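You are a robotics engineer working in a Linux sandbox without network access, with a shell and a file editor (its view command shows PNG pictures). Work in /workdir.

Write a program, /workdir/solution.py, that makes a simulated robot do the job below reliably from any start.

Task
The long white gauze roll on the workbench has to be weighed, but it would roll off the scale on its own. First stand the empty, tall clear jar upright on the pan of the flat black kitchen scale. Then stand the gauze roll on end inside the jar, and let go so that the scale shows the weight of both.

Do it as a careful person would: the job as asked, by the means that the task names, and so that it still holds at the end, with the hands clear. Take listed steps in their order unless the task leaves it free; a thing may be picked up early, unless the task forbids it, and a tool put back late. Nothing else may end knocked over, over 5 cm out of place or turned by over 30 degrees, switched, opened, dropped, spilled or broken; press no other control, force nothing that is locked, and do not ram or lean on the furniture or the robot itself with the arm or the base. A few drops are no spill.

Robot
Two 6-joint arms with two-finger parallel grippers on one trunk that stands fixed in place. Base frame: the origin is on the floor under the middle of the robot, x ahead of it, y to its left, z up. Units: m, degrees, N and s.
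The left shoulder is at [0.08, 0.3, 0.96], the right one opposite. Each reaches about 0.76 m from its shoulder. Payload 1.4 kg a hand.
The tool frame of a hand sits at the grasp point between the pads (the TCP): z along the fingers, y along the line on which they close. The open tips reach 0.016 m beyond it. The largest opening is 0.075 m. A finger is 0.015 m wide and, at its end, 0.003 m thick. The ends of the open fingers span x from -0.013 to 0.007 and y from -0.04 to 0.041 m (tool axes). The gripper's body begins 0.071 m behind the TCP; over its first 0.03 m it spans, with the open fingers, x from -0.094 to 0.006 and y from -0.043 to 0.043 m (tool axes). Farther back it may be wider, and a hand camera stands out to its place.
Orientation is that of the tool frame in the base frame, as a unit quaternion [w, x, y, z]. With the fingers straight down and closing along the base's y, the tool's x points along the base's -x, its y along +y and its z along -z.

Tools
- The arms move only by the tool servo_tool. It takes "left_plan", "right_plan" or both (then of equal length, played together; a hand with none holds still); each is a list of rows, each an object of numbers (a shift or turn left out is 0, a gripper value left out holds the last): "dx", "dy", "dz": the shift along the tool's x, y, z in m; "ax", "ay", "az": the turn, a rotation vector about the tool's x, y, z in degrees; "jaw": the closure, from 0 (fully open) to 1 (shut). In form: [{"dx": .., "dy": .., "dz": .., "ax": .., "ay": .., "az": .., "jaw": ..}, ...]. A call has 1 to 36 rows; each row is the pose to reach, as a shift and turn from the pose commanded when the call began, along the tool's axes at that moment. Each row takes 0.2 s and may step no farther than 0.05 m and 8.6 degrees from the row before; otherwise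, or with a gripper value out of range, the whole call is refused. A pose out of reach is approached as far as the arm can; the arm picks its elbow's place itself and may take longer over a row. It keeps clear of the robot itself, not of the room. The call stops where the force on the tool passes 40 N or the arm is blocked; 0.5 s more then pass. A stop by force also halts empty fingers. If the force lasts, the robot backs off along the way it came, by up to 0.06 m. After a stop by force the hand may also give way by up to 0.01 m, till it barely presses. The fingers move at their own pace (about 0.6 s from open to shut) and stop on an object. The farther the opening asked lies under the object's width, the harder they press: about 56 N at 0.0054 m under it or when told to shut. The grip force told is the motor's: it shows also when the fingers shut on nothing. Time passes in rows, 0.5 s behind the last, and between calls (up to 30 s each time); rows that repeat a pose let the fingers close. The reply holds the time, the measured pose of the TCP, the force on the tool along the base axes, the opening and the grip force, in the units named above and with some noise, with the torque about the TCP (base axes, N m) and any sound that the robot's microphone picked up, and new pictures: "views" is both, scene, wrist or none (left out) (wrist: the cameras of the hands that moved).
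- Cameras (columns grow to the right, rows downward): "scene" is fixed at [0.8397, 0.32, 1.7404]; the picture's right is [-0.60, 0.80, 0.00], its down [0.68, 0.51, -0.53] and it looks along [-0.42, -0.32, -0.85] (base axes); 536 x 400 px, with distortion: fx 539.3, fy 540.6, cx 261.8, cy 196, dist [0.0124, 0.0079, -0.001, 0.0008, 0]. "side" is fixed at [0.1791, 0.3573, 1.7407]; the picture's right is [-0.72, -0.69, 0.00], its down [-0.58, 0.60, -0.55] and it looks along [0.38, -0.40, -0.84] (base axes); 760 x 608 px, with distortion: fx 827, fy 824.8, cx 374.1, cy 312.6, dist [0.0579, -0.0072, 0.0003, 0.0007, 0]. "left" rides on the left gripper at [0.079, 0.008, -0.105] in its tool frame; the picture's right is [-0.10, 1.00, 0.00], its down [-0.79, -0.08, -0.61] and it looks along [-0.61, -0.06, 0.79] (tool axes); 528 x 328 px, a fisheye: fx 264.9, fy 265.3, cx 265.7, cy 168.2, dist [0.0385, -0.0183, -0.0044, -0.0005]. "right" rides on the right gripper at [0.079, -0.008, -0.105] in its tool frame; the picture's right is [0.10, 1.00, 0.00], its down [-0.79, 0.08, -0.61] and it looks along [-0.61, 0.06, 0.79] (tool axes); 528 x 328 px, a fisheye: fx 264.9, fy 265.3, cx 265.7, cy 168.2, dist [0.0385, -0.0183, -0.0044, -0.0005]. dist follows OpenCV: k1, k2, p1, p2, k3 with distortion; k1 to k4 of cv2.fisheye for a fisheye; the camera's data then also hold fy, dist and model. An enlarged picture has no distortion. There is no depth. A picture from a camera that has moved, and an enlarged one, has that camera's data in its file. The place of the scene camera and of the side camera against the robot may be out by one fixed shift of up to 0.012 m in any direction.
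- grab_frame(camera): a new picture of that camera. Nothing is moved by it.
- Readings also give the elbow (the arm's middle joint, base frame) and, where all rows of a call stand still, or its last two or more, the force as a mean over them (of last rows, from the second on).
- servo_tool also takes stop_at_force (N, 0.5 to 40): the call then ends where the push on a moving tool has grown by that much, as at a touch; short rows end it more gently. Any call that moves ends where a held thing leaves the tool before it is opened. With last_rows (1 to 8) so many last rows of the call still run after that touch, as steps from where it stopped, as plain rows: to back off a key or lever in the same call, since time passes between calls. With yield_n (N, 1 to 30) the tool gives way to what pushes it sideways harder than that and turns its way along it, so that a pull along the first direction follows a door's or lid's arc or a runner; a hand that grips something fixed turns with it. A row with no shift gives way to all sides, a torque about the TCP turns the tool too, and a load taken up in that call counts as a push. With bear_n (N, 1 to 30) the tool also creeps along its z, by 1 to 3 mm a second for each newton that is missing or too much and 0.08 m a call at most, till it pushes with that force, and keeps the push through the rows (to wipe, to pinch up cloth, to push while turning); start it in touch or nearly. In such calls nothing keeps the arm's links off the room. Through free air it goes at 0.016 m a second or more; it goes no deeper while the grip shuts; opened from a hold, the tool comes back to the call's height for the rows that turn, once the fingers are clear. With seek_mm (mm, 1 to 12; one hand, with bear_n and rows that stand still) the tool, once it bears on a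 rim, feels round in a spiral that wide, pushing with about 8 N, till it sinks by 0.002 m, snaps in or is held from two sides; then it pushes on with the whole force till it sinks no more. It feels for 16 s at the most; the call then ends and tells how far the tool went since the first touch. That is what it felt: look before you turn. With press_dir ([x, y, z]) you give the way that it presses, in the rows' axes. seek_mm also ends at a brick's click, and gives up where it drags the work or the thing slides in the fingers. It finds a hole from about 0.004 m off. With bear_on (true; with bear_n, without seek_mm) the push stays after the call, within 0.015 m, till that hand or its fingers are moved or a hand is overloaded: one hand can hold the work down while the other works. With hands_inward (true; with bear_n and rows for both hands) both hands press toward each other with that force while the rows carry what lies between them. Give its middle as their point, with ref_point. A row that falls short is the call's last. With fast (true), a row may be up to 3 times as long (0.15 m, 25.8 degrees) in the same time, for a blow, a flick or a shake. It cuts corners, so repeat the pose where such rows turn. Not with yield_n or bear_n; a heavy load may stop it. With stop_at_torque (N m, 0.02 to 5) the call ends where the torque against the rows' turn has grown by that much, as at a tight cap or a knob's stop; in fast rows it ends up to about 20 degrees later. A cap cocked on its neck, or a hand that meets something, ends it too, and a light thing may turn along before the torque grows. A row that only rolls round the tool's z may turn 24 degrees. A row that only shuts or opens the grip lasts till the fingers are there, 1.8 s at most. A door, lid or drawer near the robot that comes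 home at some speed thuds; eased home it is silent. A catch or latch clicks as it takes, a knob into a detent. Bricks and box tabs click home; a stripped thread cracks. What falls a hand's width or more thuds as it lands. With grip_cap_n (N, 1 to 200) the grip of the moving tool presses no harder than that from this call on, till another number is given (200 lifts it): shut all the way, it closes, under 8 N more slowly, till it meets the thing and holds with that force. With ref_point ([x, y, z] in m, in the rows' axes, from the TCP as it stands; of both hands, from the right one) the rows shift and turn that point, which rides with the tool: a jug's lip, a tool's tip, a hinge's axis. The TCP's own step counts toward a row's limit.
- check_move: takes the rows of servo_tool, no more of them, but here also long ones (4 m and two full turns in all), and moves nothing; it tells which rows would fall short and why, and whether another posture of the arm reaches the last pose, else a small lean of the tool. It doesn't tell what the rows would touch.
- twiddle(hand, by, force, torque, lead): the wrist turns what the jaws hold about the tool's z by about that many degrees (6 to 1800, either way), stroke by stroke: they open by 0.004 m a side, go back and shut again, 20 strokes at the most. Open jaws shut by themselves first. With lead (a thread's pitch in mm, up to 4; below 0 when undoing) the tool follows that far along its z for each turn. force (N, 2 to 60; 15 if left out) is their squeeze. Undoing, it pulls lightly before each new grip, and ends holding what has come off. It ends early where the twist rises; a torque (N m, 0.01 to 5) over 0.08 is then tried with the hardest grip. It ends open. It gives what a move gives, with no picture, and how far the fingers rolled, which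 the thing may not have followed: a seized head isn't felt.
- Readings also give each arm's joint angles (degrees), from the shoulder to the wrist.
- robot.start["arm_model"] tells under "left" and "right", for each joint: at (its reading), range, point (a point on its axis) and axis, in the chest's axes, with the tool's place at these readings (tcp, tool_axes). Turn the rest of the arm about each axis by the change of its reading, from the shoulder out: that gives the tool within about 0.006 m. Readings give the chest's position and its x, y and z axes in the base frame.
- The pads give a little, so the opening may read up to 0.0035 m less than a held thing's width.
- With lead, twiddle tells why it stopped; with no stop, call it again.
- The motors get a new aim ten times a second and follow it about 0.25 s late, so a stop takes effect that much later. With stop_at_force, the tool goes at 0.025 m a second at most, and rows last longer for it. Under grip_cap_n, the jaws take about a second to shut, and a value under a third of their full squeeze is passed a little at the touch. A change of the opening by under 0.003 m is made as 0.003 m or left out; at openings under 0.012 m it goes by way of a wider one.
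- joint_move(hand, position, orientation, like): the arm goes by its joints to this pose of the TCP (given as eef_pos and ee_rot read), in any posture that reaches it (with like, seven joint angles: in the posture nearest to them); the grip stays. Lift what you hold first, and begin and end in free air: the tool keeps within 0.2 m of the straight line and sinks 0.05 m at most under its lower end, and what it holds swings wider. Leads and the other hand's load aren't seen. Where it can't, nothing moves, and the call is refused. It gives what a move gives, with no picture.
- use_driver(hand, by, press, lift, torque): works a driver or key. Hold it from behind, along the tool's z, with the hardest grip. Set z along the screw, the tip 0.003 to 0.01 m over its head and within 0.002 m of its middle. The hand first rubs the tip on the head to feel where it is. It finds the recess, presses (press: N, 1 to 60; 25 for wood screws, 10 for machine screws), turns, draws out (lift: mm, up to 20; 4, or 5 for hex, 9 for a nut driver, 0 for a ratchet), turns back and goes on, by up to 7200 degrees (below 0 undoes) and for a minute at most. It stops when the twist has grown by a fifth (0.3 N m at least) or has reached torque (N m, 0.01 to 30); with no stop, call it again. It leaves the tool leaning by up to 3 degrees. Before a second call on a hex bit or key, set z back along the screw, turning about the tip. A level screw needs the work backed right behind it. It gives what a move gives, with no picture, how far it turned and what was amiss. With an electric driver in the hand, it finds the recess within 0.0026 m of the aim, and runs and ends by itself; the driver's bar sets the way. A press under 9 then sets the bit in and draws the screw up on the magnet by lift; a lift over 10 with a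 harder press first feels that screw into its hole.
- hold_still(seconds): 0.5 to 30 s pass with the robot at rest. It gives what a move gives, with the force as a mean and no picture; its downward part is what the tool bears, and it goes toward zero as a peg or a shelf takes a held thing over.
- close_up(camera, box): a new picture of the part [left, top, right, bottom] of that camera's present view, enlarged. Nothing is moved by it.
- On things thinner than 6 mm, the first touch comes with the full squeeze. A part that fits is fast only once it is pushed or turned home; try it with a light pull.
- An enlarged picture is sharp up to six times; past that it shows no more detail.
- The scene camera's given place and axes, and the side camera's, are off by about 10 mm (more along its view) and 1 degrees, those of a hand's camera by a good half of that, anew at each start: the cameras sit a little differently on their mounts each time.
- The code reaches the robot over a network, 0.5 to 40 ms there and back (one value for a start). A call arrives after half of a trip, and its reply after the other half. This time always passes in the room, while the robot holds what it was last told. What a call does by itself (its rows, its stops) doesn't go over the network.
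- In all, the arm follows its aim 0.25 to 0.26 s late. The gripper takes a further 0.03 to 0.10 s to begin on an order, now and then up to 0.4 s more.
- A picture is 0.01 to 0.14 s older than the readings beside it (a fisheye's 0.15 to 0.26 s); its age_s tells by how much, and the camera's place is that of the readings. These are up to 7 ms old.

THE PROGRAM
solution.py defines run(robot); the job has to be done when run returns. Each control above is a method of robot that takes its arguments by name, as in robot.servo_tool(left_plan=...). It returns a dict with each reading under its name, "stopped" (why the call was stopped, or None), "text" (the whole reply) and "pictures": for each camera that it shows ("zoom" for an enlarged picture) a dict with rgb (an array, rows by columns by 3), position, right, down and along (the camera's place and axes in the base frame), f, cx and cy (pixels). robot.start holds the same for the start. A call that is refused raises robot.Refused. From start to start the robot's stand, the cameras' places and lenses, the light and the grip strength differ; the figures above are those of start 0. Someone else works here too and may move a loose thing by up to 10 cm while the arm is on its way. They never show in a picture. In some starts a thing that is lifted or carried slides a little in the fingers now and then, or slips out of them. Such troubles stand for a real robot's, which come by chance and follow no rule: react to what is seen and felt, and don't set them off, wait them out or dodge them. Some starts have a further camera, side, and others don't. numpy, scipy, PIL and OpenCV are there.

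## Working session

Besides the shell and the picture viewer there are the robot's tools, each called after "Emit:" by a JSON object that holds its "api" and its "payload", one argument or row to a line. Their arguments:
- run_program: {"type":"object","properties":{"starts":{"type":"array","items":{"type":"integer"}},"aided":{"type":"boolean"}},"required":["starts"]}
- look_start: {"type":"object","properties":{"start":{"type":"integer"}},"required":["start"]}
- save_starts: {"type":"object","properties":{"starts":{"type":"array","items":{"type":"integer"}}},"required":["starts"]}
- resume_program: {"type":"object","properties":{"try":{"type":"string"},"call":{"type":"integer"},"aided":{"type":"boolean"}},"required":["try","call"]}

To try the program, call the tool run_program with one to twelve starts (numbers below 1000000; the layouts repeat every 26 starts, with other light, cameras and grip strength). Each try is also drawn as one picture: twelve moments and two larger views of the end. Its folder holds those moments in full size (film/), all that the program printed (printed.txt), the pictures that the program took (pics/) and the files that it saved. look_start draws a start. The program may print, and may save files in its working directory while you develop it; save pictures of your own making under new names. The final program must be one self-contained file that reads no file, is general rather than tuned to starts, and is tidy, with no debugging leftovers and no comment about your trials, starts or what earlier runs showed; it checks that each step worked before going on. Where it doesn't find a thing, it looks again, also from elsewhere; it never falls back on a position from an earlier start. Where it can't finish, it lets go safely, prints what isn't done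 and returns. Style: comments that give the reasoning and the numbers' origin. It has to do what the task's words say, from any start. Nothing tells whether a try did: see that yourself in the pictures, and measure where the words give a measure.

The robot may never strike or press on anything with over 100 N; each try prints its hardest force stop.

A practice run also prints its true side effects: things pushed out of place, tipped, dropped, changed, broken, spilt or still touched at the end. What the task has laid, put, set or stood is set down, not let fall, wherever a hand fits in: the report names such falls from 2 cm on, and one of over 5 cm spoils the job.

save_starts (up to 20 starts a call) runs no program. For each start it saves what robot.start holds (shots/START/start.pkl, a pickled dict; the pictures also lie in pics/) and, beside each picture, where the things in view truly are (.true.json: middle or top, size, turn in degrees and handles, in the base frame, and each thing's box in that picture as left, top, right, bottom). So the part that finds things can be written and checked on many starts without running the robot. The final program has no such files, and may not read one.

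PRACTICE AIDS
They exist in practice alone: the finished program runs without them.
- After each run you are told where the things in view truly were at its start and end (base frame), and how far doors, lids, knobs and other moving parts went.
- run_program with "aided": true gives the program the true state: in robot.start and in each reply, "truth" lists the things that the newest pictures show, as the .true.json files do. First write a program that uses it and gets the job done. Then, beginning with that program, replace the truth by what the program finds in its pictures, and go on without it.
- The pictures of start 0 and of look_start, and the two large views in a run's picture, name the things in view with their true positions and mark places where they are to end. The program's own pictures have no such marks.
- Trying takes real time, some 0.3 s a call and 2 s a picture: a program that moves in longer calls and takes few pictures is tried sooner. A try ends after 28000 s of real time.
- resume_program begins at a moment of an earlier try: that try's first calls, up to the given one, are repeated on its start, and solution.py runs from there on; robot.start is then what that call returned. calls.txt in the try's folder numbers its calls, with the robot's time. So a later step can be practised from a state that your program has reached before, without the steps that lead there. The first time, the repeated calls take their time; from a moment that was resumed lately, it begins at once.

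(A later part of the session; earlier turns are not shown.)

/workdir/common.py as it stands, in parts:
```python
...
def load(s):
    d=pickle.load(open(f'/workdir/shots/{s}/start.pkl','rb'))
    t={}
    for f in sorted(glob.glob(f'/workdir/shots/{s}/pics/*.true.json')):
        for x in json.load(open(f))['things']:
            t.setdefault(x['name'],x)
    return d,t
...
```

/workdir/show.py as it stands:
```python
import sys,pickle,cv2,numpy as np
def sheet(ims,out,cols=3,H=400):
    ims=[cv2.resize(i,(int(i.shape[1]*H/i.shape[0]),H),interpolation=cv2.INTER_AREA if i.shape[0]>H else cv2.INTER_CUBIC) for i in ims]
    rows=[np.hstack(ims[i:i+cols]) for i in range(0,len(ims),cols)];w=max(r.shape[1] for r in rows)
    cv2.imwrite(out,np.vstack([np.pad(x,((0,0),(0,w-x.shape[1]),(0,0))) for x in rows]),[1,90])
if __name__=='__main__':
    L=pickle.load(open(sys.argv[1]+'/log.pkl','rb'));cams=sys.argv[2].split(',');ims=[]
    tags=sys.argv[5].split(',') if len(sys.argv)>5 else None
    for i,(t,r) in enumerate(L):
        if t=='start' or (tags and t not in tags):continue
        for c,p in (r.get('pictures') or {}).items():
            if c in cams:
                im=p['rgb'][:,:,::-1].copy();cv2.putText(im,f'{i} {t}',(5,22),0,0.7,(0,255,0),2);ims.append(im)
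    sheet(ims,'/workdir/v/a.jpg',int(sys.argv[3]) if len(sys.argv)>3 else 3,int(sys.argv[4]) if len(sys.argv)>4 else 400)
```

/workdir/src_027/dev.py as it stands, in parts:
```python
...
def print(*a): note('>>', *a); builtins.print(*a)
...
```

Emit:
{"api": "run_program", "payload": {
  "starts": [1019,1020,1021,1022,1023,1024],
  "aided": false
}}

```text
start 1019: the program ran to its end; ended at 143 s after 103 calls; force stops 0; side effects: none; picture: runs/028_start1019/film.png
truly, at the start (base frame, m): clear jar middle [0.549, 0.16, 0.906], turned -142.0 degrees; kitchen scale pan top [0.571, -0.018, 0.838], turned 138.0 degrees; gauze roll middle [0.508, -0.232, 0.833], turned -75.0 degrees; steel comb middle [0.455, -0.251, 0.823], turned -107.0 degrees; tape roll middle [0.358, -0.158, 0.845], turned -113.0 degrees; alcohol bottle middle [0.29, -0.164, 0.894], turned -177.0 degrees; pink tub middle [0.479, 0.077, 0.872], turned -142.0 degrees; thin flex middle [0.338, -0.079, 0.812]; red spatula middle [0.481, 0.075, 0.874], turned -142.0 degrees; dryer nozzle middle [0.41, -0.045, 0.849], turned -106.0 degrees; kitchen scale tare button middle [0.601, 0.096, 0.839], slid to -0.0 (shut 0.0, open 0.002); old receipt middle [0.652, -0.164, 0.82], its own corners [[0.587, -0.128, 0.82], [0.599, -0.217, 0.82], [0.717, -0.201, 0.82], [0.706, -0.112, 0.82]], 100% lying open; black flex middle [0.721, -0.372, 0.853]; magenta tub middle [0.709, 0.163, 0.898], turned -132.0 degrees; pin brush middle [0.725, -0.276, 0.836], turned -67.0 degrees; kitchen scale middle [0.583, -0.004, 0.829], turned 138.0 degrees
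truly, at the end (base frame, m): clear jar middle [0.563, -0.012, 0.924], turned -158.0 degrees; kitchen scale pan top [0.571, -0.018, 0.838], turned 138.0 degrees; gauze roll middle [0.565, -0.011, 0.96], turned -23.0 degrees; alcohol bottle middle [0.29, -0.164, 0.894], turned -177.0 degrees; tape roll middle [0.358, -0.158, 0.845], turned -113.0 degrees; steel comb middle [0.455, -0.251, 0.823], turned -107.0 degrees; thin flex middle [0.338, -0.079, 0.812]; dryer nozzle middle [0.41, -0.045, 0.849], turned -106.0 degrees; red spatula middle [0.481, 0.075, 0.874], turned -142.0 degrees; pink tub middle [0.479, 0.077, 0.872], turned -142.0 degrees; old receipt middle [0.652, -0.164, 0.82], its own corners [[0.587, -0.128, 0.82], [0.599, -0.217, 0.82], [0.717, -0.201, 0.82], [0.706, -0.112, 0.82]], 100% lying open; kitchen scale tare button middle [0.601, 0.096, 0.839], slid to -0.0 (shut 0.0, open 0.002); magenta tub middle [0.709, 0.163, 0.898], turned -132.0 degrees; kitchen scale middle [0.583, -0.004, 0.829], turned 138.0 degrees; black flex middle [0.72, -0.373, 0.852]; pin brush middle [0.725, -0.276, 0.836], turned -67.0 degrees
truly, parts that move: kitchen scale tare button slides from 0 (shut) to 2 (open) mm: -0 at the start, -0 to -0 on the way, -0 at the end
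Done: the jar stands on the pan, and the roll stands in the jar.

start 1020: the program ran to its end; ended at 139 s after 99 calls; force stops 0; side effects: none; picture: runs/028_start1020/film.png
truly, at the start (base frame, m): clear jar middle [0.599, 0.108, 0.906], turned -149.0 degrees; kitchen scale pan top [0.601, -0.071, 0.838], turned 131.0 degrees; gauze roll middle [0.515, -0.277, 0.833], turned -82.0 degrees; steel comb middle [0.459, -0.29, 0.823], turned -114.0 degrees; tape roll middle [0.374, -0.186, 0.845], turned -119.0 degrees; alcohol bottle middle [0.305, -0.184, 0.894], turned 176.0 degrees; thin flex middle [0.362, -0.106, 0.812]; dryer nozzle middle [0.438, -0.08, 0.849], turned -112.0 degrees; old receipt middle [0.665, -0.226, 0.82], its own corners [[0.604, -0.182, 0.82], [0.606, -0.272, 0.82], [0.726, -0.27, 0.82], [0.724, -0.18, 0.82]], 100% lying open; pink tub middle [0.521, 0.034, 0.872], turned -149.0 degrees; red spatula middle [0.522, 0.032, 0.874], turned -149.0 degrees; kitchen scale middle [0.614, -0.059, 0.829], turned 131.0 degrees; black flex middle [0.71, -0.439, 0.853]; pin brush middle [0.725, -0.345, 0.836], turned -74.0 degrees; kitchen scale tare button middle [0.643, 0.039, 0.839], slid to -0.0 (shut 0.0, open 0.002); black transformer middle [0.493, -0.026, 0.662], turned -139.0 degrees
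truly, at the end (base frame, m): clear jar middle [0.583, -0.077, 0.924], turned -155.0 degrees; gauze roll middle [0.59, -0.077, 0.96], turned -111.0 degrees; steel comb middle [0.459, -0.29, 0.823], turned -114.0 degrees; alcohol bottle middle [0.305, -0.184, 0.894], turned 176.0 degrees; tape roll middle [0.374, -0.186, 0.845], turned -119.0 degrees; red spatula middle [0.522, 0.032, 0.874], turned -149.0 degrees; pink tub middle [0.521, 0.034, 0.872], turned -149.0 degrees; thin flex middle [0.362, -0.106, 0.812]; dryer nozzle middle [0.438, -0.08, 0.849], turned -112.0 degrees; old receipt middle [0.665, -0.226, 0.82], its own corners [[0.604, -0.182, 0.82], [0.606, -0.272, 0.82], [0.726, -0.27, 0.82], [0.724, -0.18, 0.82]], 100% lying open; black flex middle [0.709, -0.441, 0.852]; kitchen scale tare button middle [0.646, 0.037, 0.839], slid to -0.0 (shut 0.0, open 0.002); pin brush middle [0.725, -0.345, 0.836], turned -74.0 degrees; kitchen scale middle [0.616, -0.06, 0.829], turned 130.0 degrees; mauve rag middle [0.704, -0.505, 0.827], its own corners [[0.617, -0.435, 0.824], [0.642, -0.599, 0.821], [0.792, -0.547, 0.824], [0.77, -0.427, 0.823]], 81% lying open; black flex middle [0.756, -0.404, 0.845]
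truly, parts that move: kitchen scale tare button slides from 0 (shut) to 2 (open) mm: -0 at the start, -0 to -0 on the way, -0 at the end
Done: the jar stands on the pan, and the roll stands in the jar.

start 1021: the program ran to its end; ended at 140 s after 98 calls; force stops 0; side effects: none; picture: runs/028_start1021/film.png
truly, at the start (base frame, m): clear jar middle [0.549, 0.245, 0.906], turned -139.0 degrees; kitchen scale pan top [0.58, 0.069, 0.838], turned 141.0 degrees; gauze roll middle [0.53, -0.148, 0.833], turned -72.0 degrees; steel comb middle [0.477, -0.17, 0.823], turned -104.0 degrees; pink tub middle [0.484, 0.159, 0.872], turned -139.0 degrees; red spatula middle [0.485, 0.157, 0.874], turned -139.0 degrees; tape roll middle [0.376, -0.082, 0.845], turned -110.0 degrees; alcohol bottle middle [0.308, -0.092, 0.894], turned -174.0 degrees; kitchen scale tare button middle [0.604, 0.185, 0.839], slid to -0.0 (shut 0.0, open 0.002); dryer nozzle middle [0.421, 0.033, 0.849], turned -103.0 degrees; kitchen scale middle [0.592, 0.083, 0.829], turned 141.0 degrees; thin flex middle [0.351, -0.005, 0.812]; black transformer middle [0.466, 0.096, 0.662], turned -129.0 degrees; magenta tub middle [0.709, 0.257, 0.898], turned -129.0 degrees; black flex middle [0.749, -0.276, 0.853]; old receipt middle [0.669, -0.073, 0.82], its own corners [[0.602, -0.04, 0.82], [0.619, -0.128, 0.82], [0.737, -0.106, 0.82], [0.72, -0.017, 0.82]], 100% lying open
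truly, at the end (base frame, m): clear jar middle [0.57, 0.079, 0.924], turned -153.0 degrees; kitchen scale pan top [0.58, 0.069, 0.838], turned 141.0 degrees; gauze roll middle [0.571, 0.083, 0.96], turned 125.0 degrees; alcohol bottle middle [0.308, -0.092, 0.894], turned -174.0 degrees; tape roll middle [0.376, -0.082, 0.845], turned -110.0 degrees; steel comb middle [0.476, -0.171, 0.823], turned -103.0 degrees; red spatula middle [0.485, 0.157, 0.874], turned -139.0 degrees; pink tub middle [0.484, 0.159, 0.872], turned -139.0 degrees; thin flex middle [0.351, -0.005, 0.812]; dryer nozzle middle [0.421, 0.033, 0.849], turned -103.0 degrees; kitchen scale tare button middle [0.604, 0.185, 0.839], slid to -0.0 (shut 0.0, open 0.002); magenta tub middle [0.709, 0.257, 0.898], turned -129.0 degrees; kitchen scale middle [0.592, 0.083, 0.829], turned 141.0 degrees; old receipt middle [0.669, -0.073, 0.82], its own corners [[0.602, -0.04, 0.82], [0.619, -0.128, 0.82], [0.737, -0.106, 0.82], [0.72, -0.017, 0.82]], 100% lying open; black transformer middle [0.466, 0.096, 0.662], turned -129.0 degrees; black flex middle [0.747, -0.277, 0.852]
truly, parts that move: kitchen scale tare button slides from 0 (shut) to 2 (open) mm: -0 at the start, -0 to -0 on the way, -0 at the end
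Done: the jar stands on the pan, and the roll stands in the jar.

start 1022: the program ran to its end; ended at 144 s after 106 calls; force stops 0; side effects: none; picture: runs/028_start1022/film.png
truly, at the start (base frame, m): clear jar middle [0.597, 0.148, 0.906], turned -144.0 degrees; kitchen scale pan top [0.613, -0.03, 0.838], turned 136.0 degrees; gauze roll middle [0.543, -0.241, 0.833], turned -77.0 degrees; steel comb middle [0.488, -0.259, 0.823], turned -109.0 degrees; tape roll middle [0.395, -0.162, 0.845], turned -115.0 degrees; alcohol bottle middle [0.327, -0.166, 0.894], turned -179.0 degrees; thin flex middle [0.377, -0.083, 0.812]; dryer nozzle middle [0.451, -0.051, 0.849], turned -108.0 degrees; pink tub middle [0.524, 0.069, 0.872], turned -144.0 degrees; red spatula middle [0.526, 0.067, 0.874], turned -144.0 degrees; old receipt middle [0.689, -0.179, 0.82], its own corners [[0.625, -0.14, 0.82], [0.633, -0.229, 0.82], [0.753, -0.218, 0.82], [0.744, -0.128, 0.82]], 100% lying open; kitchen scale tare button middle [0.646, 0.083, 0.839], slid to -0.0 (shut 0.0, open 0.002); black flex middle [0.75, -0.388, 0.853]; kitchen scale middle [0.625, -0.017, 0.829], turned 136.0 degrees; pin brush middle [0.757, -0.293, 0.836], turned -69.0 degrees; black transformer middle [0.501, 0.007, 0.662], turned -134.0 degrees
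truly, at the end (base frame, m): clear jar middle [0.607, -0.019, 0.924], turned -151.0 degrees; kitchen scale pan top [0.615, -0.03, 0.838], turned 133.0 degrees; gauze roll middle [0.608, -0.018, 0.96], turned 149.0 degrees; alcohol bottle middle [0.327, -0.166, 0.894], turned -179.0 degrees; tape roll middle [0.395, -0.162, 0.845], turned -115.0 degrees; steel comb middle [0.486, -0.26, 0.823], turned -108.0 degrees; red spatula middle [0.526, 0.067, 0.874], turned -144.0 degrees; thin flex middle [0.377, -0.083, 0.812]; pink tub middle [0.524, 0.069, 0.872], turned -144.0 degrees; dryer nozzle middle [0.451, -0.051, 0.849], turned -108.0 degrees; kitchen scale tare button middle [0.654, 0.081, 0.839], slid to -0.0 (shut 0.0, open 0.002); old receipt middle [0.689, -0.179, 0.82], its own corners [[0.625, -0.14, 0.82], [0.633, -0.229, 0.82], [0.753, -0.218, 0.82], [0.744, -0.128, 0.82]], 100% lying open; magenta tub middle [0.757, 0.146, 0.898], turned -134.0 degrees; kitchen scale middle [0.628, -0.018, 0.829], turned 133.0 degrees; black flex middle [0.75, -0.39, 0.853]
truly, parts that move: kitchen scale tare button slides from 0 (shut) to 2 (open) mm: -0 at the start, -0 to -0 on the way, -0 at the end
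Done: the jar stands on the pan, and the roll stands in the jar.

start 1023: the program ran to its end; ended at 136 s after 96 calls; force stops 0; side effects: none; picture: runs/028_start1023/film.png
truly, at the start (base frame, m): clear jar middle [0.566, 0.166, 0.906], turned -139.0 degrees; kitchen scale pan top [0.599, -0.009, 0.838], turned 141.0 degrees; gauze roll middle [0.55, -0.227, 0.833], turned -71.0 degrees; steel comb middle [0.498, -0.25, 0.823], turned -104.0 degrees; tape roll middle [0.396, -0.163, 0.845], turned -109.0 degrees; alcohol bottle middle [0.328, -0.172, 0.894], turned -174.0 degrees; thin flex middle [0.37, -0.085, 0.812]; pink tub middle [0.502, 0.08, 0.872], turned -139.0 degrees; red spatula middle [0.504, 0.078, 0.874], turned -139.0 degrees; dryer nozzle middle [0.441, -0.046, 0.849], turned -102.0 degrees; kitchen scale tare button middle [0.622, 0.106, 0.839], slid to -0.0 (shut 0.0, open 0.002); old receipt middle [0.689, -0.151, 0.82], its own corners [[0.622, -0.118, 0.82], [0.639, -0.206, 0.82], [0.757, -0.183, 0.82], [0.74, -0.095, 0.82]], 100% lying open; magenta tub middle [0.726, 0.179, 0.898], turned -129.0 degrees; kitchen scale middle [0.611, 0.005, 0.829], turned 141.0 degrees; black transformer middle [0.485, 0.016, 0.662], turned -129.0 degrees; black flex middle [0.771, -0.353, 0.853]
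truly, at the end (base frame, m): clear jar middle [0.593, -0.012, 0.924], turned -148.0 degrees; kitchen scale pan top [0.6, -0.01, 0.838], turned 140.0 degrees; gauze roll middle [0.596, -0.012, 0.96], turned -68.0 degrees; alcohol bottle middle [0.328, -0.172, 0.894], turned -174.0 degrees; tape roll middle [0.396, -0.163, 0.845], turned -109.0 degrees; steel comb middle [0.498, -0.25, 0.823], turned -104.0 degrees; thin flex middle [0.37, -0.085, 0.812]; dryer nozzle middle [0.441, -0.046, 0.849], turned -102.0 degrees; red spatula middle [0.504, 0.078, 0.874], turned -139.0 degrees; pink tub middle [0.502, 0.08, 0.872], turned -139.0 degrees; old receipt middle [0.689, -0.151, 0.82], its own corners [[0.622, -0.118, 0.82], [0.639, -0.206, 0.82], [0.757, -0.183, 0.82], [0.74, -0.095, 0.82]], 100% lying open; kitchen scale tare button middle [0.624, 0.106, 0.839], slid to -0.0 (shut 0.0, open 0.002); kitchen scale middle [0.611, 0.004, 0.829], turned 140.0 degrees; magenta tub middle [0.726, 0.179, 0.898], turned -129.0 degrees
truly, parts that move: kitchen scale tare button slides from 0 (shut) to 2 (open) mm: -0 at the start, -0 to 0.1 on the way, -0 at the end
Done: the jar stands on the pan, and the roll stands in the jar.

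start 1024: the program ran to its end; ended at 143 s after 99 calls; force stops 0; side effects: none; picture: runs/028_start1024/film.png
truly, at the start (base frame, m): clear jar middle [0.587, 0.128, 0.906], turned -147.0 degrees; kitchen scale pan top [0.595, -0.051, 0.838], turned 133.0 degrees; gauze roll middle [0.516, -0.26, 0.833], turned -79.0 degrees; steel comb middle [0.461, -0.275, 0.823], turned -112.0 degrees; tape roll middle [0.372, -0.174, 0.845], turned -117.0 degrees; alcohol bottle middle [0.304, -0.175, 0.894], turned 178.0 degrees; thin flex middle [0.358, -0.094, 0.812]; dryer nozzle middle [0.433, -0.066, 0.849], turned -110.0 degrees; pink tub middle [0.511, 0.051, 0.872], turned -147.0 degrees; red spatula middle [0.512, 0.049, 0.874], turned -147.0 degrees; old receipt middle [0.665, -0.203, 0.82], its own corners [[0.602, -0.162, 0.82], [0.607, -0.251, 0.82], [0.727, -0.245, 0.82], [0.722, -0.155, 0.82]], 100% lying open; black flex middle [0.717, -0.415, 0.853]; kitchen scale tare button middle [0.633, 0.06, 0.839], slid to -0.0 (shut 0.0, open 0.002); kitchen scale middle [0.608, -0.038, 0.829], turned 133.0 degrees; pin brush middle [0.729, -0.32, 0.836], turned -72.0 degrees; mauve rag middle [0.714, -0.48, 0.827], its own corners [[0.625, -0.414, 0.824], [0.656, -0.576, 0.821], [0.803, -0.52, 0.824], [0.778, -0.4, 0.823]], 81% lying open
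truly, at the end (base frame, m): clear jar middle [0.598, -0.049, 0.924], turned -161.0 degrees; kitchen scale pan top [0.595, -0.051, 0.838], turned 133.0 degrees; gauze roll middle [0.598, -0.046, 0.96], turned 9.0 degrees; alcohol bottle middle [0.304, -0.175, 0.894], turned 178.0 degrees; steel comb middle [0.461, -0.275, 0.823], turned -112.0 degrees; tape roll middle [0.372, -0.174, 0.845], turned -117.0 degrees; thin flex middle [0.358, -0.094, 0.812]; dryer nozzle middle [0.433, -0.066, 0.849], turned -110.0 degrees; red spatula middle [0.512, 0.049, 0.874], turned -147.0 degrees; pink tub middle [0.511, 0.051, 0.872], turned -147.0 degrees; old receipt middle [0.665, -0.203, 0.82], its own corners [[0.602, -0.162, 0.82], [0.607, -0.251, 0.82], [0.727, -0.245, 0.82], [0.722, -0.155, 0.82]], 100% lying open; kitchen scale tare button middle [0.633, 0.06, 0.839], slid to -0.0 (shut 0.0, open 0.002); kitchen scale middle [0.608, -0.038, 0.829], turned 133.0 degrees; black flex middle [0.715, -0.417, 0.851]; pin brush middle [0.729, -0.32, 0.836], turned -72.0 degrees; magenta tub middle [0.747, 0.119, 0.898], turned -137.0 degrees
truly, parts that move: kitchen scale tare button slides from 0 (shut) to 2 (open) mm: -0 at the start, -0 to -0 on the way, -0 at the end
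Done: the jar stands on the pan, and the roll stands in the jar.
```

```bash
cd /workdir && python3 - <<'EOF'
import glob,cv2,json
from show import sheet
ims=[]
for r in sorted(glob.glob('runs/02[78]_*')):
    z=[f for f in sorted(glob.glob(r+'/pics/*_zoom.png')) if json.load(open(f[:-4]+'.json'))['position'][2]<1.5]
    im=cv2.resize(cv2.imread(z[-1]),(330,330));cv2.putText(im,r[-4:],(5,22),0,0.7,(0,255,0),2);ims.append(im)
sheet(ims,'v/a.jpg',4,330)
EOF
md5sum solution.py runs/027_start1013/solution.py runs/028_start1024/solution.py; grep -n -i "open(\|truth\|pickle\|trial\|debug\|earlier\|start [0-9]" solution.py
```

```text
1d8e66c95a1d26d744b3793b1e605ed4  solution.py
1d8e66c95a1d26d744b3793b1e605ed4  runs/027_start1013/solution.py
1d8e66c95a1d26d744b3793b1e605ed4  runs/028_start1024/solution.py
```

View /workdir/v/a.jpg

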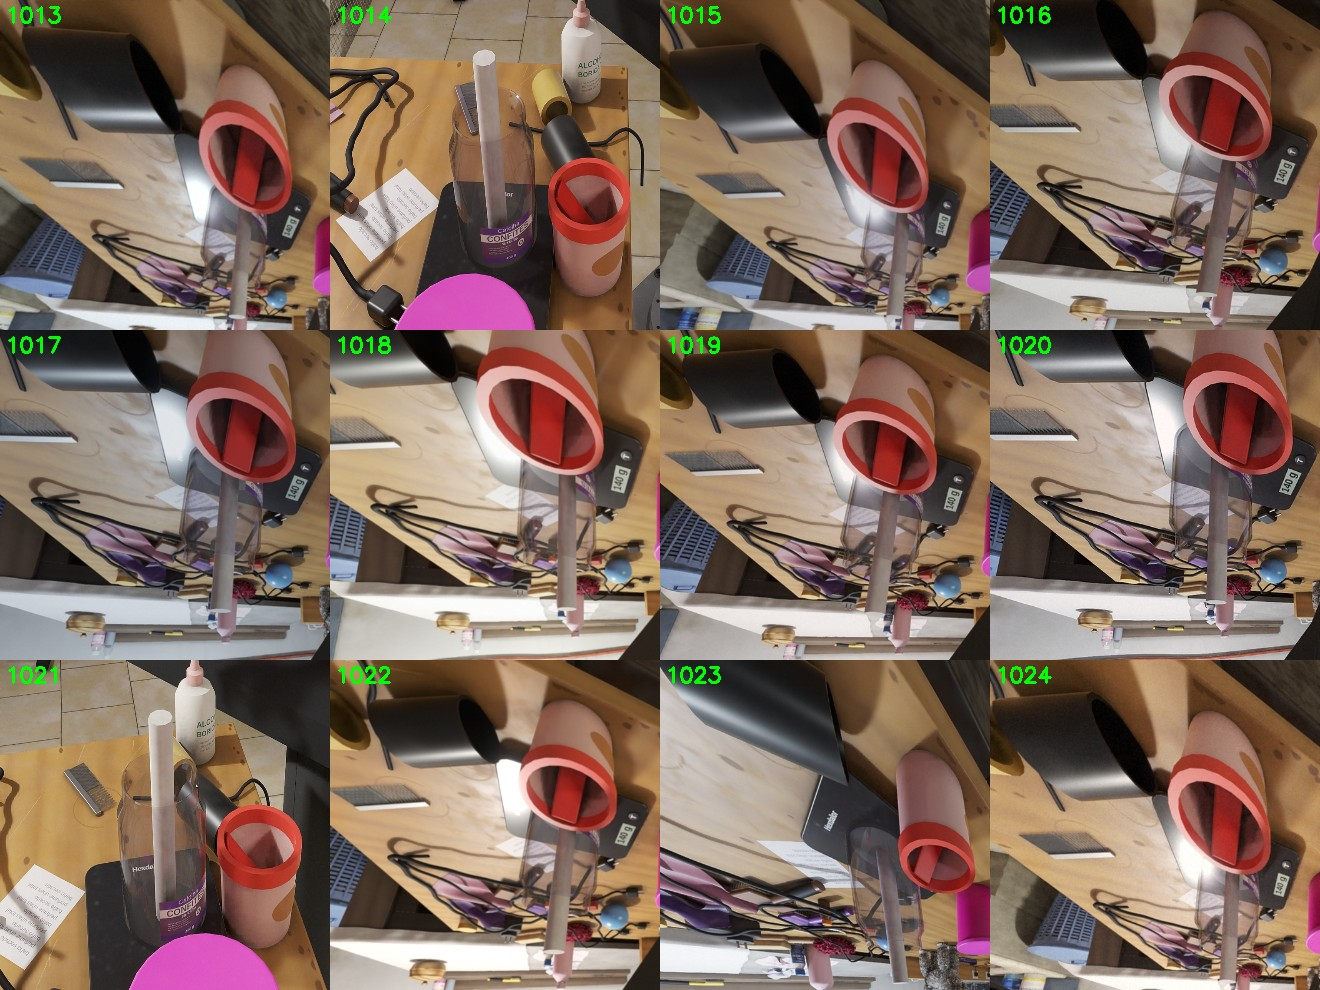

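```bash
cd /workdir && python3 - <<'EOF'
import glob,cv2,json
from show import sheet
ims=[]
for r in ('runs/027_start1014','runs/028_start1021','runs/028_start1023'):
    for f in sorted(glob.glob(r+'/pics/*_zoom.png'))[-3:]:
        im=cv2.resize(cv2.imread(f),(360,360));cv2.putText(im,r[-4:],(5,22),0,0.7,(0,255,0),2);ims.append(im)
sheet(ims,'v/a.jpg',3,360)
EOF
```

```text
(no output)
```

View /workdir/v/a.jpg

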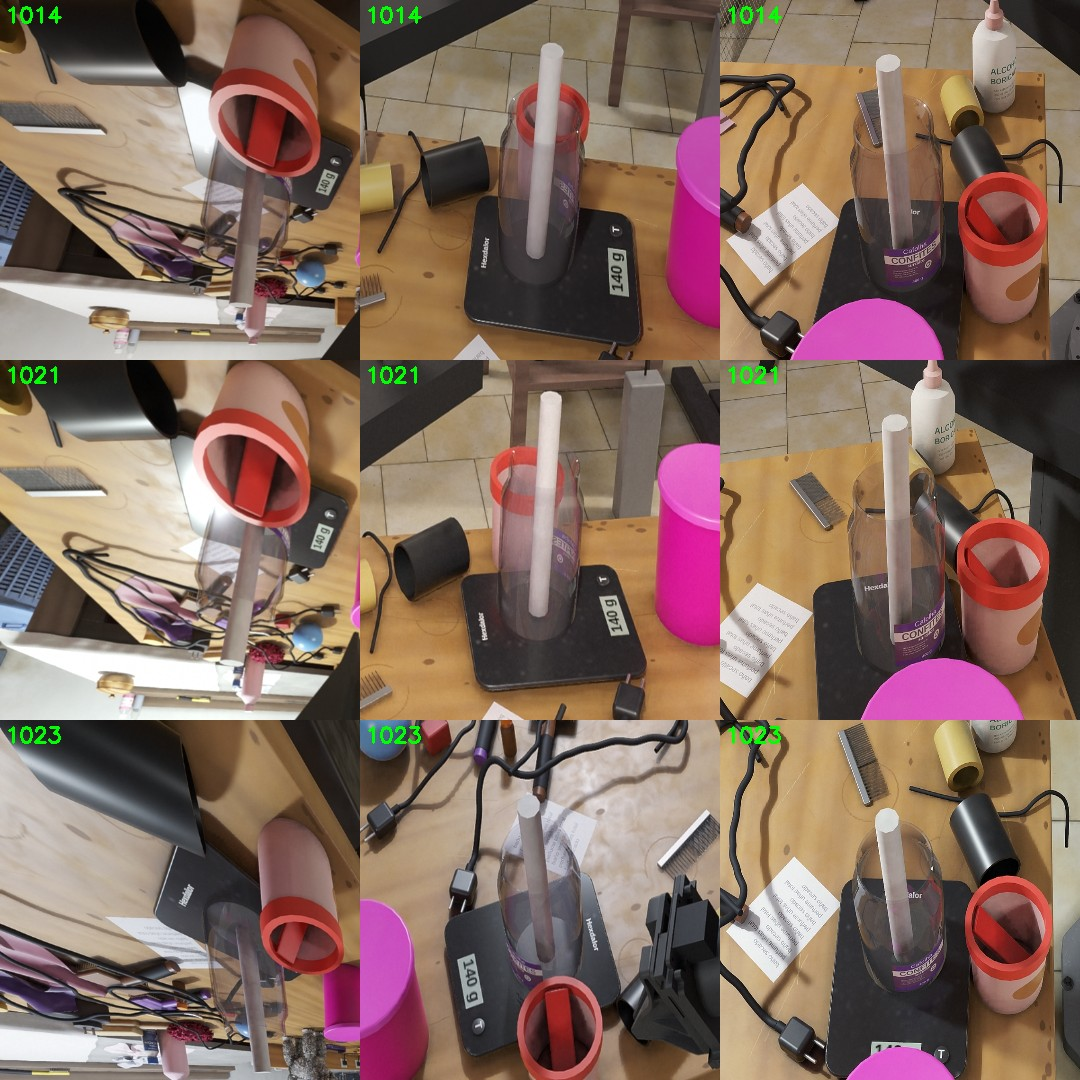

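```bash
cd /workdir && md5sum solution.py && wc -l solution.py && python3 -c "import ast;ast.parse(open('solution.py').read());print('parses')" && grep -nE "open\(|truth|imwrite|pickle|np\.load|np\.save" solution.py; grep -nE "^(import|from) " solution.py
```

```text
1d8e66c95a1d26d744b3793b1e605ed4  solution.py
1362 solution.py
parses
13:from collections import Counter, namedtuple
14:from contextlib import suppress
16:import cv2
17:import numpy as np
18:from scipy.spatial.transform import Rotation, Slerp
```

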